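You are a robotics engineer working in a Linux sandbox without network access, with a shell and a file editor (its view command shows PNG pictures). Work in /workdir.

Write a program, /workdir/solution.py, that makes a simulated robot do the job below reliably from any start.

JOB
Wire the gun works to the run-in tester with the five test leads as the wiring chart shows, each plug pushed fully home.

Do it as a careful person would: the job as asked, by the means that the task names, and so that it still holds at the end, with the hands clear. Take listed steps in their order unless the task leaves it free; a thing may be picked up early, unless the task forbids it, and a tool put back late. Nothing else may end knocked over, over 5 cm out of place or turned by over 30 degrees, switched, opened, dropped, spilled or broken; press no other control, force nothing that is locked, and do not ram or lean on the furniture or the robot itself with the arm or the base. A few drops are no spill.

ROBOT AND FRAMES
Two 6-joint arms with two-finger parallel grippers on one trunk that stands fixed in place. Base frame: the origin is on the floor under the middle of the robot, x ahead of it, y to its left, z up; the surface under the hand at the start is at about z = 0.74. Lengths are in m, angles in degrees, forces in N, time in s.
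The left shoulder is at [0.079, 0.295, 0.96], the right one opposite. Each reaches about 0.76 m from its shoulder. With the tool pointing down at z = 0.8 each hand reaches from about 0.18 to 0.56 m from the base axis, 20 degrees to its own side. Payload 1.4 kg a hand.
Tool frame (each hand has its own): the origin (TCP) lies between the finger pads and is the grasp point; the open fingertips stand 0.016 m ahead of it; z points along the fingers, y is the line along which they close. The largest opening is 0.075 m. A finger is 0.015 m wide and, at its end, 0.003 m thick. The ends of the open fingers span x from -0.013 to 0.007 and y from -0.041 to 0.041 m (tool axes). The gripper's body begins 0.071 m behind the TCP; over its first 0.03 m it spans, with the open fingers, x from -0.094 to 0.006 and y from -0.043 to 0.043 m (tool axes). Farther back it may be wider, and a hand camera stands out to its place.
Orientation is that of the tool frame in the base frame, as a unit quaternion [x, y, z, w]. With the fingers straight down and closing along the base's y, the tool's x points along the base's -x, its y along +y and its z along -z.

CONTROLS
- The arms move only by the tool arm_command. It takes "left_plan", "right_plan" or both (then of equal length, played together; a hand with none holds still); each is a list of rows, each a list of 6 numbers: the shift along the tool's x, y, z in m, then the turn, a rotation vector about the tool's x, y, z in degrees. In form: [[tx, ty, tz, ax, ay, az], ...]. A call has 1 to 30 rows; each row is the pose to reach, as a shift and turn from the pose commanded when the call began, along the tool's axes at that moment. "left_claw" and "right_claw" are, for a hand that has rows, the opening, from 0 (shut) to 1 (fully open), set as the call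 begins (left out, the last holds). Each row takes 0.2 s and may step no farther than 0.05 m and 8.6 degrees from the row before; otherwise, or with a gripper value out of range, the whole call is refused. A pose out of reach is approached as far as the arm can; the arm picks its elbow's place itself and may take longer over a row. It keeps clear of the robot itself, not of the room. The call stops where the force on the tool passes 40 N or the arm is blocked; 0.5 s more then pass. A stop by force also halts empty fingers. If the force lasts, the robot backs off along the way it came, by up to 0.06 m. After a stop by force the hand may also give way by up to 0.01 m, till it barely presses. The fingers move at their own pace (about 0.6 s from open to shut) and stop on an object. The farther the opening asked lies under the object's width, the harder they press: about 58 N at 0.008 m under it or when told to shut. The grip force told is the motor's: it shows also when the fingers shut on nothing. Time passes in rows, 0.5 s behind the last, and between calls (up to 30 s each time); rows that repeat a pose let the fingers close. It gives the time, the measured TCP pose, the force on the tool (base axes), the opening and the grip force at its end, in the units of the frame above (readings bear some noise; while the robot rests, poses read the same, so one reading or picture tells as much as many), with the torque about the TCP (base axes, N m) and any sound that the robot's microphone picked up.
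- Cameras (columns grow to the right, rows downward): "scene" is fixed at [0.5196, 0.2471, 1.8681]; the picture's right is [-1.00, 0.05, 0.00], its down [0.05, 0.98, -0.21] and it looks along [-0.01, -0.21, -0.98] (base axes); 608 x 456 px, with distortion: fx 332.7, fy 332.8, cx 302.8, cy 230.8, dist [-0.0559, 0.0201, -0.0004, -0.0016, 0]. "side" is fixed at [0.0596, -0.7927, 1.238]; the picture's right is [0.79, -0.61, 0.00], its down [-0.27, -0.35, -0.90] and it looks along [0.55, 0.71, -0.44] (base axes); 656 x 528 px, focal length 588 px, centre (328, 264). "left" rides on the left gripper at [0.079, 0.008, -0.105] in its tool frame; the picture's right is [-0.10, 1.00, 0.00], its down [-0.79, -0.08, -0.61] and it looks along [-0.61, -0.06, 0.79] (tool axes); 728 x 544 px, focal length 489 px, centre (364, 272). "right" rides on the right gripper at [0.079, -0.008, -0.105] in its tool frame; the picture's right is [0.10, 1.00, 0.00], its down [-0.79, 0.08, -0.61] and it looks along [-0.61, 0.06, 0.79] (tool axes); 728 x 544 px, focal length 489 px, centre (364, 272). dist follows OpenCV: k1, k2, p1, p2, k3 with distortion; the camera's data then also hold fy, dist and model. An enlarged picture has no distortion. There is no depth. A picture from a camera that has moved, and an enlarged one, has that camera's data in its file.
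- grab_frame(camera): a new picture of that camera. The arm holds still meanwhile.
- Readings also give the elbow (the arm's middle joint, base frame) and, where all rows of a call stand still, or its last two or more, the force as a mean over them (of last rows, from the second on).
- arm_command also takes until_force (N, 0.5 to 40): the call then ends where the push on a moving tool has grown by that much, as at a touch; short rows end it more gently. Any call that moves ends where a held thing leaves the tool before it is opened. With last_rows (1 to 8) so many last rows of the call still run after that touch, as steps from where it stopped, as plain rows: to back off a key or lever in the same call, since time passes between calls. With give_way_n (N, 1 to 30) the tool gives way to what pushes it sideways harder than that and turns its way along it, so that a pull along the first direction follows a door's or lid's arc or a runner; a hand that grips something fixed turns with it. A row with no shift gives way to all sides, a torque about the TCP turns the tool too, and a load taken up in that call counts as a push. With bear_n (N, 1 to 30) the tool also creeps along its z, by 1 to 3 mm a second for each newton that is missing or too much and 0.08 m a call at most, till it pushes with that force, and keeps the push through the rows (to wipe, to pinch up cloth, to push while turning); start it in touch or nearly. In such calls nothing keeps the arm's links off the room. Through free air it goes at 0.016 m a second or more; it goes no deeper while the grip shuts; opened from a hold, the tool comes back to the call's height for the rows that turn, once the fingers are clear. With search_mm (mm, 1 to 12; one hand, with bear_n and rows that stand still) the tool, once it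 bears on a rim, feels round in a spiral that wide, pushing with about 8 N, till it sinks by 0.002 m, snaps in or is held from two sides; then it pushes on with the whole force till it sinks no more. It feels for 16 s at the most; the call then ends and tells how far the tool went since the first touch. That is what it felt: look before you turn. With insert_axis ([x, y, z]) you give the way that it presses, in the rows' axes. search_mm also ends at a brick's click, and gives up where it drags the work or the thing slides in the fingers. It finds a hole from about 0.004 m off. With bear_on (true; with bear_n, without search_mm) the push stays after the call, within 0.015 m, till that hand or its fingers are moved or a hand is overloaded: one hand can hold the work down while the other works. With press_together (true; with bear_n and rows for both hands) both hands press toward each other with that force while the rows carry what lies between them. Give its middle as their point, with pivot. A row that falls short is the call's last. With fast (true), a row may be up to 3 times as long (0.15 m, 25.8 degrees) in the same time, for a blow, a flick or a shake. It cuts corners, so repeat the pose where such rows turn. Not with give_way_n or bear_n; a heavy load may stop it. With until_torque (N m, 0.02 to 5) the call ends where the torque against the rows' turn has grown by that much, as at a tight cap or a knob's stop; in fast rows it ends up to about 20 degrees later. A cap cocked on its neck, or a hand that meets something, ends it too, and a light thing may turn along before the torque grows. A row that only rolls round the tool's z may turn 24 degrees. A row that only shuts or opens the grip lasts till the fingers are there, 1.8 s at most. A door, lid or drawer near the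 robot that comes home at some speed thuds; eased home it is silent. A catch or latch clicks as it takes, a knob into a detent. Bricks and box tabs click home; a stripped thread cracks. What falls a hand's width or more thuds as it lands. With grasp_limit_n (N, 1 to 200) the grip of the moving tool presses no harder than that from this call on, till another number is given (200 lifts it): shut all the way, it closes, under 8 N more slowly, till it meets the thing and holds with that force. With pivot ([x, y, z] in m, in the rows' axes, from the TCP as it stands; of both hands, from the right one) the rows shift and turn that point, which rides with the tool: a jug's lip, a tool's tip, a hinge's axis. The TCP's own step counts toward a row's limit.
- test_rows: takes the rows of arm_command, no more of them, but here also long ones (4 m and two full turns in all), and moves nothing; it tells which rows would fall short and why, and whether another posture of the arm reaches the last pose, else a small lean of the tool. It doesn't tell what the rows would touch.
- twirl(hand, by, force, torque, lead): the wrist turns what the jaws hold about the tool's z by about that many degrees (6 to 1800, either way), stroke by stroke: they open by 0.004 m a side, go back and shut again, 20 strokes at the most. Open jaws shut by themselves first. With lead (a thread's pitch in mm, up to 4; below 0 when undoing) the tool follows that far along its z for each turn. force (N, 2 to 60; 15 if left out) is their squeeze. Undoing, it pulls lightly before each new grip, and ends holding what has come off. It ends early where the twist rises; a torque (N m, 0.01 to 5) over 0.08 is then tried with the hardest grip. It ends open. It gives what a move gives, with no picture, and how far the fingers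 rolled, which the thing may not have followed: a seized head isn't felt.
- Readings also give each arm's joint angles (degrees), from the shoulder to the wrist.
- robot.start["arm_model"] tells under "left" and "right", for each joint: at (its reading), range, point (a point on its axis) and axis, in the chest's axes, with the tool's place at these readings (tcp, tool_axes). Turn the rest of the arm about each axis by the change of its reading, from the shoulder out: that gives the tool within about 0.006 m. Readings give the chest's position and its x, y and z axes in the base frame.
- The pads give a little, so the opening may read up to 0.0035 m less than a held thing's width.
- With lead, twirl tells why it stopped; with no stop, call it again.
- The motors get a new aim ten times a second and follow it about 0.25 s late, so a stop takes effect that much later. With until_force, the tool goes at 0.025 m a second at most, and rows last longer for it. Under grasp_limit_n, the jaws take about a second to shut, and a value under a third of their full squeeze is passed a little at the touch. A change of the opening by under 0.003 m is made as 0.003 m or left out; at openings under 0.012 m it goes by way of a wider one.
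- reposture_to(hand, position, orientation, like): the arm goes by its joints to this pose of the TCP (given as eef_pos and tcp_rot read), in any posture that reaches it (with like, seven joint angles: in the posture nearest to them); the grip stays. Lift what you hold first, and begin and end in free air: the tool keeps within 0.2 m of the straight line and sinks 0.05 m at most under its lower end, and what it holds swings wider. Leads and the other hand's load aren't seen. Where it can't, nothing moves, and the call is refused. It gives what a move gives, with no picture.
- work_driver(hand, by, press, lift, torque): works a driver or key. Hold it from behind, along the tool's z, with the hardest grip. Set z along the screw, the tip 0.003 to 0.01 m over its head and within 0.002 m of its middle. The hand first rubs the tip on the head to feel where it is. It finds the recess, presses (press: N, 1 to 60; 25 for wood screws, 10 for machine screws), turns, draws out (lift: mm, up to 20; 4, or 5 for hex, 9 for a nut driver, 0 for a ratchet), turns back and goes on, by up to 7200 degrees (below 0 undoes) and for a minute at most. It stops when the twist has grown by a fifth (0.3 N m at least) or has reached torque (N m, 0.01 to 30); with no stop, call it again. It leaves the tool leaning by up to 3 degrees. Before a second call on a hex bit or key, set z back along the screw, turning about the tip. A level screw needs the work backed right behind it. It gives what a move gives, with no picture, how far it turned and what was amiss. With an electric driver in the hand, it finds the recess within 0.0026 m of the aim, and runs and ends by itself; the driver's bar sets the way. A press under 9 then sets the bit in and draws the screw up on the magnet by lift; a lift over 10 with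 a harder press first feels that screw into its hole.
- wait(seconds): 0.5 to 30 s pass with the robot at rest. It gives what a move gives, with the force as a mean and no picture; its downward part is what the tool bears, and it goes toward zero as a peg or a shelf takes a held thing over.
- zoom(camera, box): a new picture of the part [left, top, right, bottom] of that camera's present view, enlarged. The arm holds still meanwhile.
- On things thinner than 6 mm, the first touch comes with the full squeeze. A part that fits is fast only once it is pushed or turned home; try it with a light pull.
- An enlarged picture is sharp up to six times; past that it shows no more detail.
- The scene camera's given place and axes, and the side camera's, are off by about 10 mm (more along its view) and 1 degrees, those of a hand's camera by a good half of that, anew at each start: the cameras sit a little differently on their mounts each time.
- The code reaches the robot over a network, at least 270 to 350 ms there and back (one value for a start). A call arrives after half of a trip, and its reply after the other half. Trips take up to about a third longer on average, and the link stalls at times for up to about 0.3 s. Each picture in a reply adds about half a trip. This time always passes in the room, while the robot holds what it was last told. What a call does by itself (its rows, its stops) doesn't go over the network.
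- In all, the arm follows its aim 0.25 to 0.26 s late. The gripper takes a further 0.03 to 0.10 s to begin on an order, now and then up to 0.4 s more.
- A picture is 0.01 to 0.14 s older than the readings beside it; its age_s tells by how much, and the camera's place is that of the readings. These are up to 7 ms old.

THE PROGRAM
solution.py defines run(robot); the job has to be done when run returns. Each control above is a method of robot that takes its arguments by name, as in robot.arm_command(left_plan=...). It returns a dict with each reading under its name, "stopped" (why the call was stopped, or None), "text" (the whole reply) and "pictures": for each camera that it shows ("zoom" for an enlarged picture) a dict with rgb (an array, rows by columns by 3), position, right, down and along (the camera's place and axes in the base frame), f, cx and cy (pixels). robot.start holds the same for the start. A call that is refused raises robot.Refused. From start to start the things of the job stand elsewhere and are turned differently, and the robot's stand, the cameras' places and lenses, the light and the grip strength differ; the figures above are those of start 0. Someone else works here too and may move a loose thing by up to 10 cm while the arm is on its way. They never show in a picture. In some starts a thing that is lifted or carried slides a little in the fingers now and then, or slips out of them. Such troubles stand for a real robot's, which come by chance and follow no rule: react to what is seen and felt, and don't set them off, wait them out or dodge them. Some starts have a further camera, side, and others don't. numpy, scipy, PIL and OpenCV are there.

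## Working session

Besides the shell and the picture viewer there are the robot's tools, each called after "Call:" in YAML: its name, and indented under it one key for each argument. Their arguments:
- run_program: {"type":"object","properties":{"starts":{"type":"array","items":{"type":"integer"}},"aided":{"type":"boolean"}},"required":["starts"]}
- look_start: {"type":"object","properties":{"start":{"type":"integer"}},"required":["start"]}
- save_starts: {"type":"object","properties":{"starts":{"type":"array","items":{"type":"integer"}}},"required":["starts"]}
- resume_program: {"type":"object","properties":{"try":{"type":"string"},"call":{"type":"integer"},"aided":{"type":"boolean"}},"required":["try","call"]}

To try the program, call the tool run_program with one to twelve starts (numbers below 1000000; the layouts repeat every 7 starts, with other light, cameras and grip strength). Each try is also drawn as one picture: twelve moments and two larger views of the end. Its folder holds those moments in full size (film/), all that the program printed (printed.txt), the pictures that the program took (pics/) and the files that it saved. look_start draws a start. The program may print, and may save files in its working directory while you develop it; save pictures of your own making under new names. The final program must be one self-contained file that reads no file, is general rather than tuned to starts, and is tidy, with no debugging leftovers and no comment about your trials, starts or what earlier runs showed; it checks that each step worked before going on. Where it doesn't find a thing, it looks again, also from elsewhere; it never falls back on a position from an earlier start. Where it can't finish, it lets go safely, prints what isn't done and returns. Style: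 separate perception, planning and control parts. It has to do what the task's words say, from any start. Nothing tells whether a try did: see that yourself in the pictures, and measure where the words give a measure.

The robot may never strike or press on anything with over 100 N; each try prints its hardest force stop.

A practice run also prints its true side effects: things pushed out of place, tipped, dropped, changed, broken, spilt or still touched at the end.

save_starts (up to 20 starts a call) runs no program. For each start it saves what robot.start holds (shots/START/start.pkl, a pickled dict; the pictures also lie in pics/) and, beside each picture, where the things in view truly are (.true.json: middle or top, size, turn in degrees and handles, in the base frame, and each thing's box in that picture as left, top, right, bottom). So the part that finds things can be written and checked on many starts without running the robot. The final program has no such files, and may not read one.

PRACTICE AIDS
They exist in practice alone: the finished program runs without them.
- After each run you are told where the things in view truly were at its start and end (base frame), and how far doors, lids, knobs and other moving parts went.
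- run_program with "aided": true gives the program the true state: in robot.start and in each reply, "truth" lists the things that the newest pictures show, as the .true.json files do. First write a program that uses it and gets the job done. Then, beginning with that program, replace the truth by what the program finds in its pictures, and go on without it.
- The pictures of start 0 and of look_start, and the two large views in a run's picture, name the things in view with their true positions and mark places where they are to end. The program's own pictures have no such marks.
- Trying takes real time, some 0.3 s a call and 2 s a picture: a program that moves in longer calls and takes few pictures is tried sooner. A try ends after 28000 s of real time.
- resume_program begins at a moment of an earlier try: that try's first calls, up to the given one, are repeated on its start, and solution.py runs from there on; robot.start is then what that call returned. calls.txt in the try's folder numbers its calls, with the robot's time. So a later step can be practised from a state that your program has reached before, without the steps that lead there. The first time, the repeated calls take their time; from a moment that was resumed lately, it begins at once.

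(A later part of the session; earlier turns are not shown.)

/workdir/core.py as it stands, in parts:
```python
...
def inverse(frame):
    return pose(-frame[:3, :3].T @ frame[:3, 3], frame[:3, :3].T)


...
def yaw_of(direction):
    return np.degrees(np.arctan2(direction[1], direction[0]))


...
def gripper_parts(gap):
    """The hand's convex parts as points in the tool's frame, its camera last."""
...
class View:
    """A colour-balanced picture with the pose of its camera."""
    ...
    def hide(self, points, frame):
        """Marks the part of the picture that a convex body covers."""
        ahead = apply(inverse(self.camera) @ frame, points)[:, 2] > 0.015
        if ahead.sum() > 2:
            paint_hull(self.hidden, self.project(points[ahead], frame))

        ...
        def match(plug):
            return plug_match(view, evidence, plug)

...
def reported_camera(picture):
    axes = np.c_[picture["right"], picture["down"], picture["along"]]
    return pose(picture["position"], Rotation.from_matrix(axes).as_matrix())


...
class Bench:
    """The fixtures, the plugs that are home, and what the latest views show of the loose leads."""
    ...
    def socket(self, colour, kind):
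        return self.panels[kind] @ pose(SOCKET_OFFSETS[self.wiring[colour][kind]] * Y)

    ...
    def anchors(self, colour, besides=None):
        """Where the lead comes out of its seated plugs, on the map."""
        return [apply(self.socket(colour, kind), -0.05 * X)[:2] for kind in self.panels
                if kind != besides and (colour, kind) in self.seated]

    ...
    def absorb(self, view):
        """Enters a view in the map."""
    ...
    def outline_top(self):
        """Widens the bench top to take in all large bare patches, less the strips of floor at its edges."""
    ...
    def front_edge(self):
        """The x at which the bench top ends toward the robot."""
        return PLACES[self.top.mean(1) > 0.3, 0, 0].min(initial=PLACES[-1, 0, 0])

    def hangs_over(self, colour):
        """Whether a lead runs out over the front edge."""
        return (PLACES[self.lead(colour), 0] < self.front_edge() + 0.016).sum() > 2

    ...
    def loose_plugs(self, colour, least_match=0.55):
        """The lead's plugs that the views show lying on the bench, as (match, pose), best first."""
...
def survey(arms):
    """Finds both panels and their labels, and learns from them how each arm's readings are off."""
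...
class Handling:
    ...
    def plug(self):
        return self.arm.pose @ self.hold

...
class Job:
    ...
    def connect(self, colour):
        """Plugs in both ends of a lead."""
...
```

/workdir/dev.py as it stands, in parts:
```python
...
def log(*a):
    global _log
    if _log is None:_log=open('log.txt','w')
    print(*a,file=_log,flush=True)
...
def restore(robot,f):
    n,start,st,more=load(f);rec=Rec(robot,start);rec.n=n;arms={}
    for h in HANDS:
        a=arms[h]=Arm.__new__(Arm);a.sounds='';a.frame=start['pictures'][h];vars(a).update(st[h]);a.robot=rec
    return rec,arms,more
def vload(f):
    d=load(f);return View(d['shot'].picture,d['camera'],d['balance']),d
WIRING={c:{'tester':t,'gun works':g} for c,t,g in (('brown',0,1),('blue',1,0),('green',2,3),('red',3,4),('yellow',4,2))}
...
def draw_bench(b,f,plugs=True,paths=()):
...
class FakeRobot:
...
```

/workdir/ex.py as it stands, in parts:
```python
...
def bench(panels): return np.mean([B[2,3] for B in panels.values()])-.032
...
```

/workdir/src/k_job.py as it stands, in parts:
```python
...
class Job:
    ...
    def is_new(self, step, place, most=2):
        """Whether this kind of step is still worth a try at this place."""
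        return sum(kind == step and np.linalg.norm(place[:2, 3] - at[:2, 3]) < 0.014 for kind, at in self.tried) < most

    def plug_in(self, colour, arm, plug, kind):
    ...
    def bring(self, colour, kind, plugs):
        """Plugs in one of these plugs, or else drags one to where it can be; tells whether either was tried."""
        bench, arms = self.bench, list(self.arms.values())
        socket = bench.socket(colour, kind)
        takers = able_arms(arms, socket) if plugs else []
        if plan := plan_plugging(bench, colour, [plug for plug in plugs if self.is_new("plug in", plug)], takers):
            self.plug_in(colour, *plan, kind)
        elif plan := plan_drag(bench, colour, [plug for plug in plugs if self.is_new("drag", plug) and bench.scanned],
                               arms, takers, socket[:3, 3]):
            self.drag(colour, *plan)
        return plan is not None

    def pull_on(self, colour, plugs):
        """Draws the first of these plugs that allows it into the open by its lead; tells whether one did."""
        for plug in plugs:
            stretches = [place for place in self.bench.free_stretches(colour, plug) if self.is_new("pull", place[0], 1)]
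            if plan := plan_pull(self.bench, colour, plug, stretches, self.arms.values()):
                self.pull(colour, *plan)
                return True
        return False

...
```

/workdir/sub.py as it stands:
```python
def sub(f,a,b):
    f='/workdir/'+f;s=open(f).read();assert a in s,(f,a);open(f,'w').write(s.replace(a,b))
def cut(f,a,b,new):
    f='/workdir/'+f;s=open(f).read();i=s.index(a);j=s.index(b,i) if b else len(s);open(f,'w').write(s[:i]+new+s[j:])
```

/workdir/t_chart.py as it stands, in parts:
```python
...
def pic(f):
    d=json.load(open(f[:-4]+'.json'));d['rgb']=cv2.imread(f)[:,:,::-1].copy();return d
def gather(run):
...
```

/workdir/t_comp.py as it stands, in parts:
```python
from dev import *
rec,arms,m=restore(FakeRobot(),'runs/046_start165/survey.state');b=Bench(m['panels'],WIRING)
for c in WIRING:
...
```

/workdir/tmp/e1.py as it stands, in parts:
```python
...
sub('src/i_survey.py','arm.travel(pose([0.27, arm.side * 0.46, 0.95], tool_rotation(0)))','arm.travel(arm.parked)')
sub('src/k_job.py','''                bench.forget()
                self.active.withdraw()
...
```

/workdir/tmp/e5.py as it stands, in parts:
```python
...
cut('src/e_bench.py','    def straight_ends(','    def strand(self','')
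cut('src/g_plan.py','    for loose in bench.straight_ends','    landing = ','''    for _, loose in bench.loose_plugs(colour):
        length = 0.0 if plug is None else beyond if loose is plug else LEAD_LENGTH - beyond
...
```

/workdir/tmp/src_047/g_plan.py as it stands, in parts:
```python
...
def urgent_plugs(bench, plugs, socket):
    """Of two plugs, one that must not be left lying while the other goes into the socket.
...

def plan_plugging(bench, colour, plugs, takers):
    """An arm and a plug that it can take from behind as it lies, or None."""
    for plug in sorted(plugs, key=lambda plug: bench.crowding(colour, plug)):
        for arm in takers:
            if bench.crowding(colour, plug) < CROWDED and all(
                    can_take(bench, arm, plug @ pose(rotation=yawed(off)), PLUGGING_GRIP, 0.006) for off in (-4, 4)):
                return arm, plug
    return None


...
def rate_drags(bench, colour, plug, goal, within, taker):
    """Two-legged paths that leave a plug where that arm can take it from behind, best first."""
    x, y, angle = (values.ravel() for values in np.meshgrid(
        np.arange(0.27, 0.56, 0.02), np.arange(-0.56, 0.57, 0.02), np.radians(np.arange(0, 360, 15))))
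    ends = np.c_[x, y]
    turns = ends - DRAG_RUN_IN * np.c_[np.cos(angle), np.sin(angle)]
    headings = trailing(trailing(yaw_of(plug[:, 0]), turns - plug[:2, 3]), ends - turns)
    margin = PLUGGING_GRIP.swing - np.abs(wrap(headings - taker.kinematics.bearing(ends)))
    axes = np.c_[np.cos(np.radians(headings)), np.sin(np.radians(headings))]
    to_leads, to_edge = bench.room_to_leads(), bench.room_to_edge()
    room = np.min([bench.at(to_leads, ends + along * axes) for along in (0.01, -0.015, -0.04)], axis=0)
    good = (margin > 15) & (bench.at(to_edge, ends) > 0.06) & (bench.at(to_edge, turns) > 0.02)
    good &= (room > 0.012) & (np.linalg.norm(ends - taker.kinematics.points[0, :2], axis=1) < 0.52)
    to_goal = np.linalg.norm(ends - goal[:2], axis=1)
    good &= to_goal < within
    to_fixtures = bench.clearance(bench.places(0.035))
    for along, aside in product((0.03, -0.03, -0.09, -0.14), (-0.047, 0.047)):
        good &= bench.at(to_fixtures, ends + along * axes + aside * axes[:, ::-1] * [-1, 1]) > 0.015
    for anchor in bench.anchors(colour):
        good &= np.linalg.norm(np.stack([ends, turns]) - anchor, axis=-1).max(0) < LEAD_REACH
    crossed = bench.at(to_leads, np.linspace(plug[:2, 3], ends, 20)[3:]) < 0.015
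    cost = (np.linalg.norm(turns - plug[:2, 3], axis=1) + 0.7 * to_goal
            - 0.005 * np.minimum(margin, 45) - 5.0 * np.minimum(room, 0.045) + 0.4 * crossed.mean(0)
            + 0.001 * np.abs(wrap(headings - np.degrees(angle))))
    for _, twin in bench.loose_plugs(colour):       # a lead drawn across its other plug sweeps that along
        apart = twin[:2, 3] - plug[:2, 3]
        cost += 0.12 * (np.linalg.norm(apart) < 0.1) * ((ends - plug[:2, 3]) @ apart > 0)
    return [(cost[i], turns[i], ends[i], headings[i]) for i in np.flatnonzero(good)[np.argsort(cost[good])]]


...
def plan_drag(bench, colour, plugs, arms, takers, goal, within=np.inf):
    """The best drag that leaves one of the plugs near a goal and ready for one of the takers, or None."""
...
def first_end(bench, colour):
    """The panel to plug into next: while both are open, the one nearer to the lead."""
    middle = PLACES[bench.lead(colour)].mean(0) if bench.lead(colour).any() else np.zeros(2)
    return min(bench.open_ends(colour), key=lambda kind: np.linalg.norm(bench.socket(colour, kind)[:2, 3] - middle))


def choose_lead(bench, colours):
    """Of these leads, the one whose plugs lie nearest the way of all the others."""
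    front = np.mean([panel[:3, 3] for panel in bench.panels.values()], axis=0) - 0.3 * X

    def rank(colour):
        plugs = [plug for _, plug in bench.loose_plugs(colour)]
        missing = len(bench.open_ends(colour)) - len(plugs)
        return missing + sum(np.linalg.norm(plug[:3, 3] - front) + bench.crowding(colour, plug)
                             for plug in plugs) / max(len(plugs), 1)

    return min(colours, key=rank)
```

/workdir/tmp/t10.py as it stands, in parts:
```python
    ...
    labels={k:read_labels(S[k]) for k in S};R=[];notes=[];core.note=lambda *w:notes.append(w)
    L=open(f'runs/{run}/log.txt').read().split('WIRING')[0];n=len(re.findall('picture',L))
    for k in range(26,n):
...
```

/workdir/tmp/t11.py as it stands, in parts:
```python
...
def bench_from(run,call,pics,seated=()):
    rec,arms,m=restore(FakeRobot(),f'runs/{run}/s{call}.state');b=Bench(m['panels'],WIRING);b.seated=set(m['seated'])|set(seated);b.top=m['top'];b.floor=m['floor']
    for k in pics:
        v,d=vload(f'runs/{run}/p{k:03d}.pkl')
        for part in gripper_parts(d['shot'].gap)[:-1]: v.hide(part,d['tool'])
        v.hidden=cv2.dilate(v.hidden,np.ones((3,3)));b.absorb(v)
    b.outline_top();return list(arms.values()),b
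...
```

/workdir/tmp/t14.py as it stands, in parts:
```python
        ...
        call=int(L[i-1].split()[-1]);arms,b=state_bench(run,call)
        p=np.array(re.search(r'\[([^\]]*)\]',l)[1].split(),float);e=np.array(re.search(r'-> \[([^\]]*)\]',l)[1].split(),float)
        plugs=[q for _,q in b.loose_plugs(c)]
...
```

View /workdir/tmp/a.png

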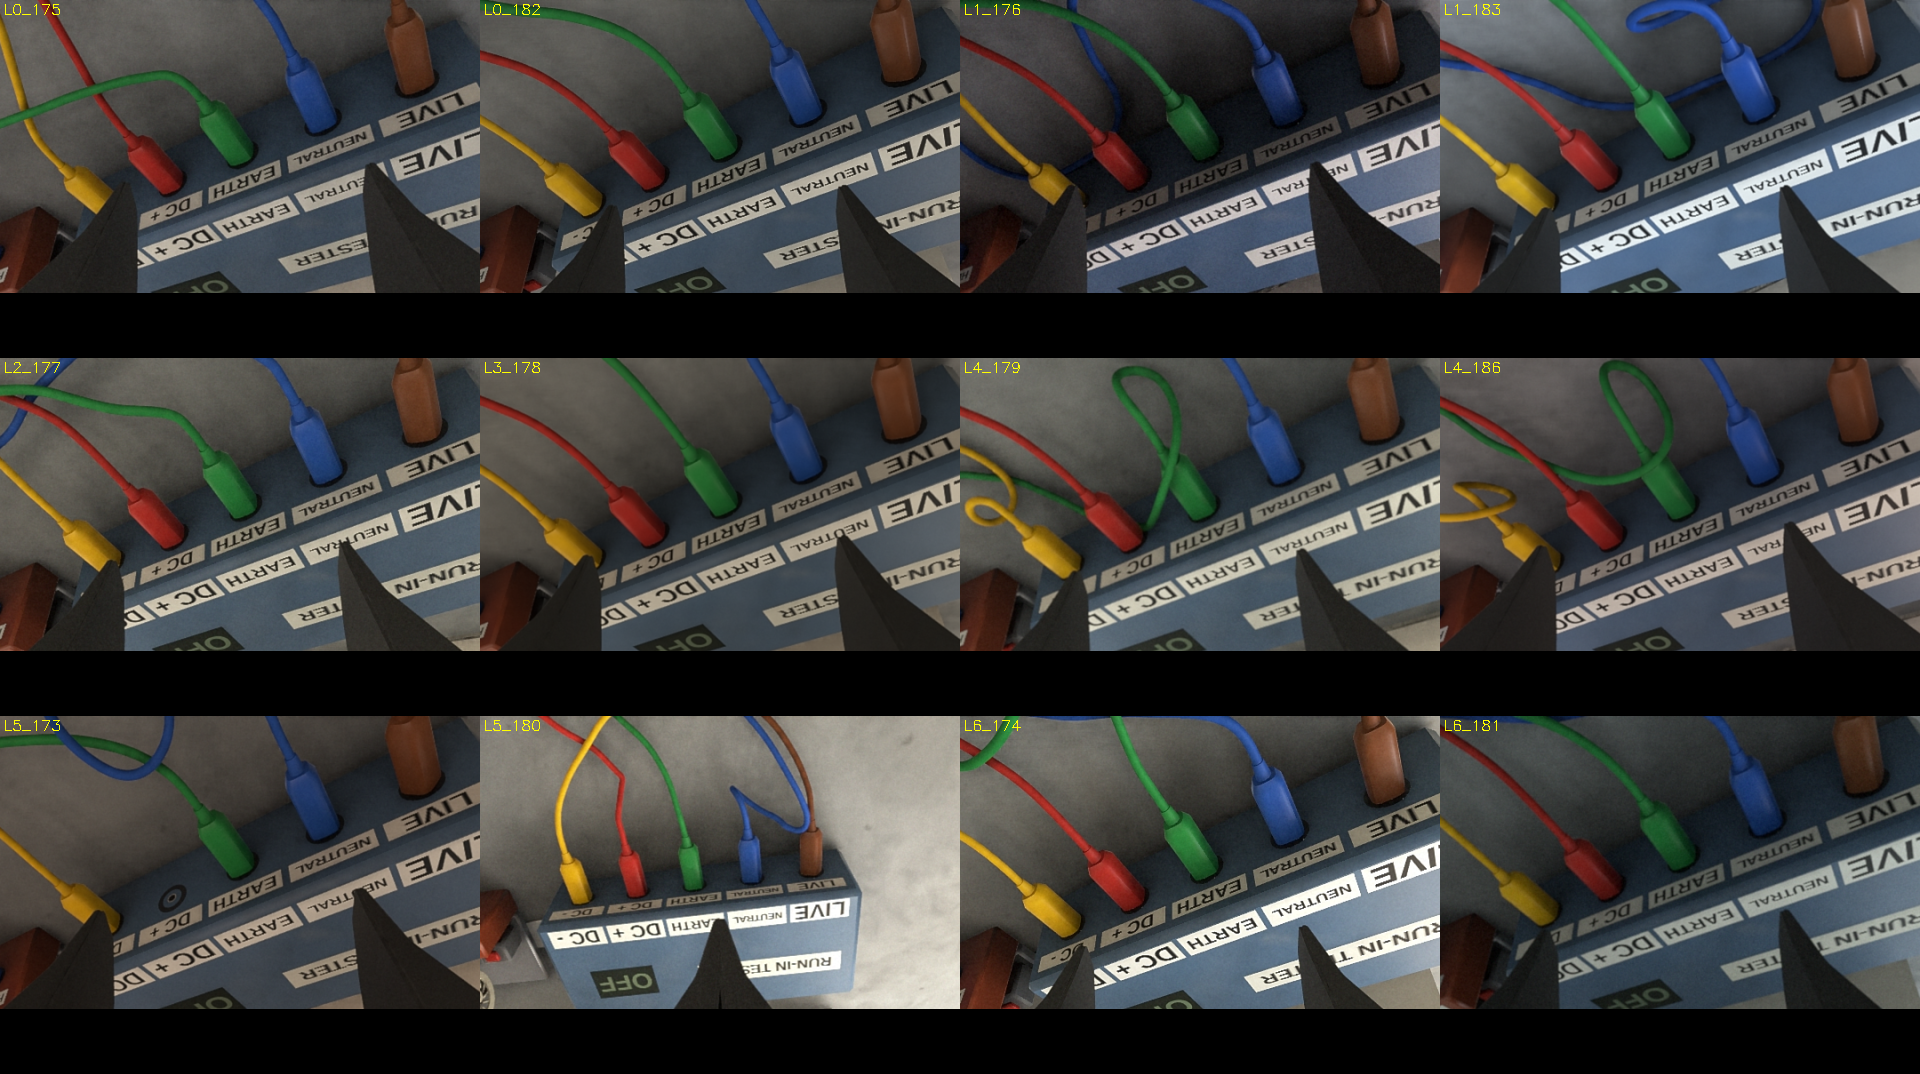

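```bash
cd /workdir; export OMP_NUM_THREADS=1; cp -r src tmp/src_050; python - <<'E'
from sub import *
sub('src/g_plan.py','''def plan_plugging(bench, colour, plugs, takers):''','''def lies_outside(place, socket):
    """Whether a place is well beyond a socket, toward the near end of the bench."""
    return np.sign(socket[1]) * (place[..., 1] - socket[1]) > 0.12


def would_loop(bench, colour, plug, socket):
    """Whether a loose lead would be left with a loop at this plug's tail, if that went straight to the socket."""
    return not bench.anchors(colour) and lies_outside(plug[:, 3], socket[:, 3]) and plug[1, 0] * socket[1, 3] > 0


def plan_plugging(bench, colour, plugs, takers):''')
sub('src/g_plan.py','''    for _, twin in bench.loose_plugs(colour):       # a lead drawn''','''    if not bench.anchors(colour):           # drawn in front of the fixtures, a lead cannot fall across them
        cost += 0.5 * lies_outside(ends, goal) * (axes[:, 1] * goal[1] > 0)
    for _, twin in bench.loose_plugs(colour):       # a lead drawn''')
cut('src/k_job.py','''        if plan := plan_plugging(bench, colour, [plug for plug in plugs if self.is_new("plug in", plug)], takers):''','    def pull_on(self','''        fresh = [plug for plug in plugs if self.is_new("plug in", plug)]
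        plugging = plan_plugging(bench, colour, [plug for plug in fresh if not would_loop(bench, colour, plug, socket)],
                                 takers)
        if plugging is None and bench.scanned:
            plugging = plan_plugging(bench, colour, fresh, takers)
            drag = plan_drag(bench, colour, [plug for plug in plugs if self.is_new("drag", plug)], arms, takers,
                             socket[:3, 3])
            if drag and not (plugging and would_loop(bench, colour, drag[-1][-1], socket)):
                self.drag(colour, *drag)
                return True
        if plugging:
            self.plug_in(colour, *plugging, kind)
        return plugging is not None

''')
E
./build.sh; cat > t_first.py <<'E'
import sys,re
from dev import *
class Stop(Exception): pass
def fake(name):
    def g(s,colour,arm,plug,*a):
        print('     new:',name,colour,arm.hand,plug[:2,3].round(2),round(yaw_of(plug[:,0])),*((a[0].reverse,a[0].tilt,'->',a[1][-1][:2,3].round(2),[round(yaw_of(P[:,0])) for P in a[1]]) if name!='plug_in' else a),flush=True)
        draw_bench(s.bench,f'tmp/n_{s.tag}.png',True,[[plug[:3,3]]+[P[:3,3] for P in a[1]]] if name!='plug_in' else ())
    setattr(Job,name,g)
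for n in ('plug_in','drag','pull'): fake(n)
for run in sys.argv[1:]:
    pics=[];state=None;top=None
    for line in open(f'runs/{run}/log.txt'):
        if m:=re.match(r'  c\d+ picture (\d+)$',line): pics.append(int(m[1]))
        if m:=re.match(r'STATE (\S+)',line): state=m[1]
        if line.startswith('STEP'):
            w=line.split();colour=w[2]
            rec,arms,m=restore(FakeRobot(),f'runs/{run}/{state}.state')
            nums=re.findall(r'\[([^\]]*)\]',line);xy=np.array(nums[0].split() if w[1]=='plug_in' else nums[1].split(),float)
            if not any(c==colour for c,k in m['seated']) and abs(xy[1])>0.36 and w[1]!='pull':
                b=Bench(m['panels'],WIRING);b.seated=m['seated'];b.top=m['top'];b.floor=m['floor'];n=0
                for k in pics[::-1][:11]:
                    v,d=vload(f'runs/{run}/p{k:03d}.pkl')
                    if v.focal>700 or d['camera'][2,3]<0.97: break
                    n+=1
                for k in pics[len(pics)-n:]:
                    v,d=vload(f'runs/{run}/p{k:03d}.pkl')
                    for part in gripper_parts(d['shot'].gap)[:-1]: v.hide(part,d['tool'])
                    v.hidden=cv2.dilate(v.hidden,np.ones((3,3)));b.absorb(v)
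                print(run,state,n,'pics',re.sub(r' +',' ',line.strip())[5:110],flush=True)
                if n>=5:
                    b.scanned={1};job=Job(arms,b);job.tag=run[-3:]+'_'+state;kind=first_end(b,colour)
                    plugs=[p for _,p in b.loose_plugs(colour)];u=urgent_plugs(b,plugs,b.socket(colour,kind))
                    job.bring(colour,kind,u) or job.bring(colour,kind,plugs)
            pics=[]
E
(python t_first.py 040_start137 040_start138 040_start139 040_start140 > tmp/f1.txt 2>&1 &  python t_first.py 040_start141 040_start144 040_start145 040_start146 040_start148 > tmp/f2.txt 2>&1; wait); cat tmp/f1.txt tmp/f2.txt
```

```text
040_start137 s462 10 pics drag green left [0.4086 0.4355] 158 True 3 -> [0.41 0.56] [167, 135, 103] t 821.1
     new: drag green left [0.39 0.39] 158 True 12 -> [0.41 0.  ] [-174, -150, -133, -122, -116, -111, -112, -113]
040_start137 s477 1 pics plug_in green left [0.4067 0.557 ] 120 tester t 872.1
040_start137 s766 6 pics drag yellow left [0.4142 0.2815] 160 True 22 -> [0.47 0.48] [144, 133, 102, 101] t 1413.6
     new: drag yellow left [0.41 0.28] 160 True 22 -> [ 0.39 -0.02] [-171, -151, -139, -132, -124, -122]
040_start137 s781 1 pics plug_in yellow left [0.4705 0.4818] 98 tester t 1448.9
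040_start138 s97 11 pics drag blue left [0.4017 0.3002] 155 True 22 -> [0.27 0.5 ] [155, 155, 155, 137, 123, 121] t 162.6
     new: drag blue left [0.38 0.26] 155 True 22 -> [0.39 0.  ] [178, -162, -147, -117, -120]
040_start138 s134 11 pics drag blue left [0.3479 0.2481] -167 True 12 -> [0.31 0.54] [168, 150, 137, 112, 116] t 234.4
     new: drag blue left [0.35 0.25] -167 True 12 -> [0.39 0.06] [-154, -144, -123, -105, -108]
040_start138 s171 11 pics plug_in blue left [0.2692 0.497 ] 131 tester t 304.8
     new: drag blue left [0.27 0.5 ] 131 True 3 -> [0.39 0.18] [155, -177, -149, -127, -95, -87]
040_start139 s243 10 pics drag red right [ 0.3533 -0.3419] -174 True 3 -> [ 0.39 -0.54] [-158, -146, -124, -106, -103] t 408.5
     new: drag red right [ 0.35 -0.29] -173 True 3 -> [ 0.29 -0.04] [170, 157, 148, 128, 112, 115]
040_start139 s503 10 pics drag brown right [ 0.4621 -0.3562] 168 True 3 -> [ 0.39 -0.54] [-178, -170, -148, -128, -103] t 866.4
     new: drag brown right [ 0.46 -0.36] 168 True 3 -> [ 0.33 -0.16] [165, 163, 162, 131, 94]
040_start140 s526 10 pics drag green left [0.4384 0.2907] 175 True 33 -> [0.43 0.56] [155, 142, 133, 113, 116, 119] t 940.6
     new: drag green left [0.51 0.42] 165 True 3 -> [0.35 0.08] [-173, -158, -149, -144, -141, -111, -104]
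040_start140 s544 1 pics plug_in green left [0.4296 0.5635] 122 tester t 1000.3
040_start141 s80 11 pics drag blue left [0.4118 0.2389] -178 True 22 -> [0.29 0.52] [167, 156, 150, 145, 126, 117, 121] t 135.3
     new: drag blue left [0.41 0.19] -178 True 22 -> [0.41 0.  ] [-161, -151, -129, -118, -118]
040_start141 s117 11 pics plug_in blue left [0.2935 0.5182] 113 tester t 208.4
     new: drag blue left [0.41 0.19] -163 True 33 -> [ 0.39 -0.04] [-149, -140, -123, -127, -130]
040_start141 s863 10 pics drag green left [0.3903 0.4495] 139 True 3 -> [0.51 0.56] [129, 98, 97] t 1544.1
     new: drag green left [0.39 0.45] 139 False 3 -> [0.27 0.18] [134, 128, 118, 104, 92, 83]
040_start141 s884 5 pics drag green left [0.3899 0.4496] 138 True 3 -> [0.49 0.56] [134, 102, 98] t 1588.8
     new: drag green left [0.39 0.45] 138 False 3 -> [0.27 0.16] [134, 129, 122, 112, 98, 88, 80]
040_start141 s905 5 pics drag green left [0.3944 0.4719] 171 True 3 -> [0.51 0.56] [153, 139, 122, 101, 97] t 1620.9
     new: drag green left [0.39 0.44] 172 True 3 -> [0.29 0.18] [-170, -158, -150, -130, -114, -94]
040_start144 s667 6 pics drag yellow left [0.4075 0.2778] 169 True 22 -> [0.47 0.48] [149, 135, 103, 101] t 1231.1
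     new: drag yellow left [0.41 0.28] 169 True 22 -> [ 0.41 -0.02] [-164, -144, -132, -125, -134, -127, -120]
040_start144 s682 1 pics plug_in yellow left [0.4669 0.479 ] 101 tester t 1265.8
040_start145 s80 11 pics drag blue left [0.4011 0.3006] 155 True 22 -> [0.27 0.56] [149, 144, 142, 120, 129] t 137.3
     new: drag blue left [0.38 0.26] 156 True 22 -> [0.39 0.  ] [179, -162, -147, -117, -120]
040_start145 s117 11 pics drag blue left [0.3407 0.2439] -159 True 3 -> [0.27 0.48] [176, 158, 139, 124, 107] t 210.5
     new: drag blue left [0.34 0.24] -159 True 3 -> [0.39 0.06] [-139, -109, -103]
040_start145 s154 11 pics plug_in blue left [0.2597 0.4781] 128 tester t 277.8
     new: drag blue left [0.26 0.48] 128 True 3 -> [0.37 0.14] [148, 174, -157, -133, -102, -94]
040_start146 s84 11 pics drag blue left [0.3993 0.2232] 179 True 22 -> [0.29 0.52] [163, 152, 145, 140, 114, 122] t 137.9
     new: drag blue left [0.4  0.17] 179 True 22 -> [ 0.39 -0.02] [-166, -156, -123, -122]
040_start146 s123 11 pics plug_in blue left [0.2909 0.519 ] 115 tester t 214.3
     new: drag blue left [0.4  0.17] -166 True 22 -> [ 0.39 -0.02] [-157, -150, -119, -122]
040_start146 s237 10 pics drag red right [ 0.3536 -0.343 ] -173 True 3 -> [ 0.39 -0.54] [-157, -145, -124, -106, -103] t 407.4
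     new: drag red right [ 0.35 -0.29] -173 True 3 -> [ 0.35 -0.08] [167, 153, 131, 112, 104]
040_start146 s385 10 pics drag brown right [ 0.4631 -0.3566] 169 True 3 -> [ 0.39 -0.54] [-178, -170, -148, -128, -103] t 657.6
     new: drag brown right [ 0.46 -0.36] 169 True 3 -> [ 0.39 -0.12] [156, 149, 144, 141, 139, 108, 95]
040_start148 s84 11 pics drag blue left [0.4121 0.2387] -178 True 22 -> [0.29 0.48] [168, 158, 152, 127, 116] t 139.8
     new: drag blue left [0.41 0.19] -178 True 22 -> [0.41 0.  ] [-161, -151, -129, -118, -118]
040_start148 s121 11 pics plug_in blue left [0.2897 0.4819] 117 tester t 211.0
     new: drag blue left [0.41 0.19] -166 True 33 -> [ 0.39 -0.04] [-151, -141, -123, -127, -130]
040_start148 s684 10 pics drag green left [0.3951 0.3395] -79 True 3 -> [0.39 0.56] [-66, -48, -38, -29] t 1227.3
     new: plug_in green left [0.4  0.34] -79 tester
040_start148 s715 10 pics drag green left [0.3775 0.3359] -118 True 3 -> [0.27 0.56] [-145, -167, 177, 144, 118] t 1277.3
     new: drag green left [0.38 0.34] -118 True 3 -> [0.53 0.32] [-110, -88, -66, -64]
040_start148 s746 10 pics drag green left [0.3738 0.3386] -163 True 3 -> [0.27 0.56] [-180, 169, 162, 130, 118] t 1325.8
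     new: drag green left [0.37 0.34] -163 True 3 -> [0.35 0.08] [-143, -132, -115, -103, -104]
040_start148 s768 5 pics drag green left [0.3937 0.3699] 84 True 3 -> [0.41 0.5 ] [94, 88, 96] t 1362.0
     new: drag green left [0.37 0.34] -142 True 3 -> [0.27 0.16] [-149, -153, -135, -121, -100]
040_start148 s813 5 pics drag green left [0.3955 0.368 ] 71 True 3 -> [0.39 0.52] [80, 88, 94, 100] t 1434.5
     new: drag green left [0.4  0.37] 71 False 3 -> [0.55 0.32] [64, 58, 36, 15, 2]
040_start148 s1209 10 pics plug_in blue left [0.4608 0.4747] 111 tester t 2080.9
     new: plug_in blue left [0.46 0.47] 111 tester
```

```bash
cd /workdir; export OMP_NUM_THREADS=1; python - <<'E'
from sub import *
sub('src/g_plan.py','''    """Of these leads, the one whose plugs lie nearest the way of all the others."""''','''    """Of these leads, one that is about to slide off the bench, else the one that lies most in the others' way."""''')
sub('src/g_plan.py','''    return min(colours, key=rank)''','''    return min([colour for colour in colours if bench.hangs_over(colour)] or colours, key=rank)''')
E
./build.sh; cat > t_hang.py <<'E'
from t_chart import *
from dev import *
import dev
def fake(name):
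    def g(s,colour,arm,plug,*a):
        print('     new:',name,colour,arm.hand,plug[:2,3].round(2),round(yaw_of(plug[:,0])),*((a[0].reverse,a[0].tilt,'->',a[1][-1][:2,3].round(2),[round(yaw_of(P[:,0])) for P in a[1]]) if name!='plug_in' else a),flush=True)
        draw_bench(s.bench,f'tmp/hang.png',True,[[plug[:3,3]]+[P[:3,3] for P in a[1]]] if name!='plug_in' else ());raise SystemExit
    setattr(Job,name,g)
for n in ('plug_in','drag','pull'): fake(n)
run='runs/050_start173'
rec,arms,m=restore(FakeRobot(),'runs/046_start165/survey.state');b=Bench(m['panels'],WIRING);b.seated={('blue',k) for k in b.panels}
bal,S0,_=gather(run)
for n in '672l 674l 676l 678l 680l 683r 685r 687r 689r 691r'.split():
    h={'l':'left','r':'right'}[n[-1]];p=pic(f'{run}/pics/{n[:-1]}_{h}.png');cam=reported_camera(p);v=View(p,cam,bal[h])
    tool=cam@inverse(arms[h].model.mount)
    for gap in (0,0.075):
        for part in gripper_parts(gap)[:-1]: v.hide(part,tool)
    v.hidden=cv2.dilate(v.hidden,np.ones((9,9)));b.absorb(v)
b.outline_top();draw_bench(b,'tmp/hang.png')
print({c:b.hangs_over(c) for c in WIRING},b.front_edge(),[(round(s,2),p[:2,3]) for s,p in b.loose_plugs('red')],choose_lead(b,['red','green','yellow']))
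job=Job(arms,b);job.look_round=lambda *a:iter(());b.scanned={1,2};job.connect('red')
E
python t_hang.py; python sheet.py 2 900 tmp/hang.png runs/050_start173/pics/680_left.png
```

```text
{'brown': np.False_, 'blue': np.False_, 'green': np.False_, 'red': np.False_, 'yellow': np.False_} 0.21200000000000008 [(np.float64(0.78), array([0.4616, 0.146 ]))] yellow
     new: pull red left [0.35 0.19] -177 True 3 -> [0.34 0.4 ] [-177, -177, -177, -177]
```

View /workdir/tmp/a.png

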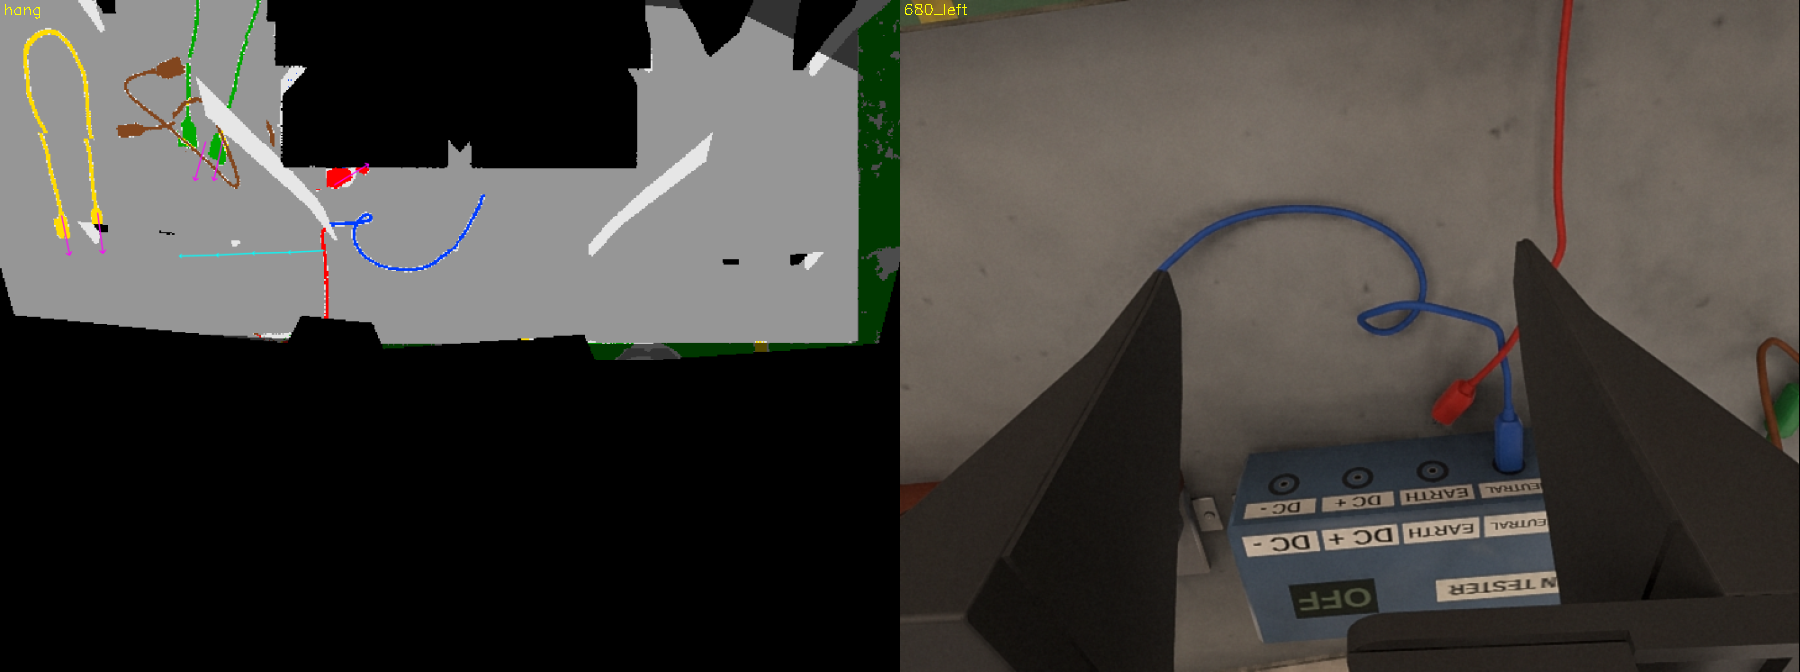

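```bash
cd /workdir && cmp solution.py tmp/solution_050.py && echo same && wc -l solution.py && diff -r src tmp/src_050 | head -200; ls runs | tail -15
```

```text
same
2377 solution.py
diff -r src/g_plan.py tmp/src_050/g_plan.py
95,104d94
< def lies_outside(place, socket):
<     """Whether a place is well beyond a socket, toward the near end of the bench."""
<     return np.sign(socket[1]) * (place[..., 1] - socket[1]) > 0.12
< 
< 
< def would_loop(bench, colour, plug, socket):
<     """Whether a loose lead would be left with a loop at this plug's tail, if that went straight to the socket."""
<     return not bench.anchors(colour) and lies_outside(plug[:, 3], socket[:, 3]) and plug[1, 0] * socket[1, 3] > 0
< 
< 
179,180d168
<     if not bench.anchors(colour):           # drawn in front of the fixtures, a lead cannot fall across them
<         cost += 0.5 * lies_outside(ends, goal) * (axes[:, 1] * goal[1] > 0)
325c313
<     """Of these leads, one that is about to slide off the bench, else the one that lies most in the others' way."""
---
>     """Of these leads, the one whose plugs lie nearest the way of all the others."""
334c322
<     return min([colour for colour in colours if bench.hangs_over(colour)] or colours, key=rank)
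---
>     return min(colours, key=rank)
diff -r src/k_job.py tmp/src_050/k_job.py
154,166c154,159
<         fresh = [plug for plug in plugs if self.is_new("plug in", plug)]
<         plugging = plan_plugging(bench, colour, [plug for plug in fresh if not would_loop(bench, colour, plug, socket)],
<                                  takers)
<         if plugging is None and bench.scanned:
<             plugging = plan_plugging(bench, colour, fresh, takers)
<             drag = plan_drag(bench, colour, [plug for plug in plugs if self.is_new("drag", plug)], arms, takers,
<                              socket[:3, 3])
<             if drag and not (plugging and would_loop(bench, colour, drag[-1][-1], socket)):
<                 self.drag(colour, *drag)
<                 return True
<         if plugging:
<             self.plug_in(colour, *plugging, kind)
<         return plugging is not None
---
>         if plan := plan_plugging(bench, colour, [plug for plug in plugs if self.is_new("plug in", plug)], takers):
>             self.plug_in(colour, *plan, kind)
>         elif plan := plan_drag(bench, colour, [plug for plug in plugs if self.is_new("drag", plug) and bench.scanned],
>                                arms, takers, socket[:3, 3]):
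>             self.drag(colour, *plan)
>         return plan is not None
047_start165
048_start165
049_start165
050_start173
050_start174
050_start175
050_start176
050_start177
050_start178
050_start179
050_start180
050_start181
050_start182
050_start183
050_start186
```

```bash
cd /workdir && cmp solution.py tmp/solution_050.py && echo "same as tested" && python3 -m py_compile solution.py && echo compiles
echo "--- imports"; grep -nE "^\s*(import|from) " solution.py
echo "--- file access / truth / debugging"; grep -nE "\bopen\(|np\.(load|save)|imread|imwrite|pickle|truth|DEBUG|TODO|os\.|sys\." solution.py
echo "--- mentions of trials"; grep -niE "start [0-9]|trial|earlier run|layout|practice" solution.py
echo "--- long lines"; awk 'length>120' solution.py | wc -l
echo "--- prints"; grep -n "print(" solution.py
echo "--- sections"; grep -nE "^# |^class |^def run" solution.py | head -60
```

```text
same as tested
compiles
--- imports
3:from contextlib import contextmanager, suppress
4:from functools import cached_property
5:from itertools import chain, product, takewhile
7:import cv2
8:import numpy as np
9:from scipy import ndimage
10:from scipy.optimize import least_squares, linear_sum_assignment
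11:from scipy.spatial.transform import Rotation
--- file access / truth / debugging
711:    """The difference between an arm's readings and the truth: joint offsets, sag, camera mount."""
--- mentions of trials
--- long lines
0
--- prints
2165:            print(f"Trying again, as {setback}.")
2239:        print(f"Taking the {colour} plug out of the {kind}, as the {caught} lead seems to be caught behind it.")
2339:                print(f"Left for later, as {reason}.")
2356:                print(f"Beginning anew, as {setback}.")
2371:            print(f"Not done: the {colour} lead is not plugged fully home in the {kind}.")
2373:        print(f"Not done: the wiring was broken off, as {reason}.")
--- sections
14:# =============================================================================
15:# Geometry
16:# =============================================================================
143:# A finger's sections: z, front x and thickness.
162:class Kinematics:
240:# =============================================================================
241:# Perception: pictures
242:# =============================================================================
245:class View:
340:# =============================================================================
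341:# Perception: the two socket panels
342:# A panel's frame: origin at its middle socket, x into it, y to the left, z up.
343:# =============================================================================
510:# =============================================================================
511:# Perception: leads and plugs
512:# A plug's frame: origin in the middle of the body's front face, x along the pin.
513:# =============================================================================
695:# =============================================================================
696:# Perception: where the hands and their cameras truly are
697:# =============================================================================
710:class HandModel:
747:class Shot:
783:# =============================================================================
784:# Perception: the bench and what is on it
785:# =============================================================================
801:class Bench:
1011:# =============================================================================
1012:# Perception: the wiring chart
1013:# Each row has a socket's name, two bars in a lead's colour, and a socket's name.
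1014:# The names are compared, as pictures, with the labels on the panels.
1015:# =============================================================================
1111:# =============================================================================
1112:# Planning
1113:# A plug goes into its socket held from behind. One that lies the wrong way for
1114:# that is first taken from its pin's end and dragged round.
1115:# =============================================================================
1134:class Grip:
1434:# =============================================================================
1435:# Control: one arm
1436:# =============================================================================
1446:class Setback(Exception):
1450:class Arm:
1666:# =============================================================================
1667:# Control: getting to know the bench
1668:# =============================================================================
1680:class Unfinished(Exception):
1788:# =============================================================================
1789:# Control: handling a plug
1790:# =============================================================================
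1865:class Handling:
2116:# =============================================================================
2117:# Control: the job
2118:# =============================================================================
2127:class Job:
2365:def run(robot):
```

```bash
cd /workdir && for d in runs/050_start*; do echo "== $d"; tail -n 14 $d/printed.txt | cut -c1-170; done; ls runs/050_start179
```

```text
== runs/050_start173
Trying again, as the brown plug cannot be made out.
Trying again, as the brown plug is no longer where it was.
Trying again, as the brown plug is no longer where it was.
Left for later, as the brown lead would not go into the tester.
Trying again, as the green lead is no longer where it was.
Trying again, as the green lead is no longer where it was.
Left for later, as no plug of the red lead can be taken.
Left for later, as no plug of the red lead can be taken.
Left for later, as no plug of the red lead can be taken.
Left for later, as no plug of the red lead can be taken.
Left for later, as no plug of the red lead can be taken.
Left for later, as no plug of the red lead can be taken.
Not done: the red lead is not plugged fully home in the gun works.
Not done: the red lead is not plugged fully home in the tester.
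== runs/050_start174
== runs/050_start175
Trying again, as the green lead is no longer where it was.
Trying again, as the right hand is held back.
Trying again, as the left hand is held back.
Trying again, as the green plug is no longer where it was.
Trying again, as the green plug cannot be made out.
Left for later, as the green lead would not go into the gun works.
Trying again, as the green lead would not follow.
== runs/050_start176
Trying again, as the brown lead would not follow.
Trying again, as the left hand is held back.
Trying again, as the green plug has moved out of reach.
Trying again, as the left hand is held back.
== runs/050_start177
Trying again, as the red lead is no longer where it was.
== runs/050_start178
Trying again, as the blue plug has tipped in the fingers.
== runs/050_start179
== runs/050_start180
Trying again, as the red lead is no longer where it was.
Taking the red plug out of the tester, as the blue lead seems to be caught behind it.
Trying again, as the blue plug would not come out of the tester.
Trying again, as the red plug has tipped in the fingers.
Trying again, as the blue plug cannot be made out.
Trying again, as the left hand is held back.
Trying again, as the blue plug cannot be made out.
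Trying again, as the green plug has moved out of reach.
Trying again, as the yellow lead is no longer where it was.
Trying again, as the yellow plug is no longer where it was.
Trying again, as the yellow lead is no longer where it was.
== runs/050_start181
== runs/050_start182
Trying again, as the green lead is no longer where it was.
Trying again, as the green lead is no longer where it was.
Trying again, as the left hand is held back.
Trying again, as the left hand is held back.
Trying again, as the left hand is held back.
Trying again, as the yellow lead is no longer where it was.
== runs/050_start183
Trying again, as the red lead is no longer where it was.
Trying again, as the yellow lead is no longer where it was.
Trying again, as the left hand is held back.
Trying again, as the green lead is no longer where it was.
== runs/050_start186
calls.txt
film
film.png
pics
printed.txt
solution.py
```

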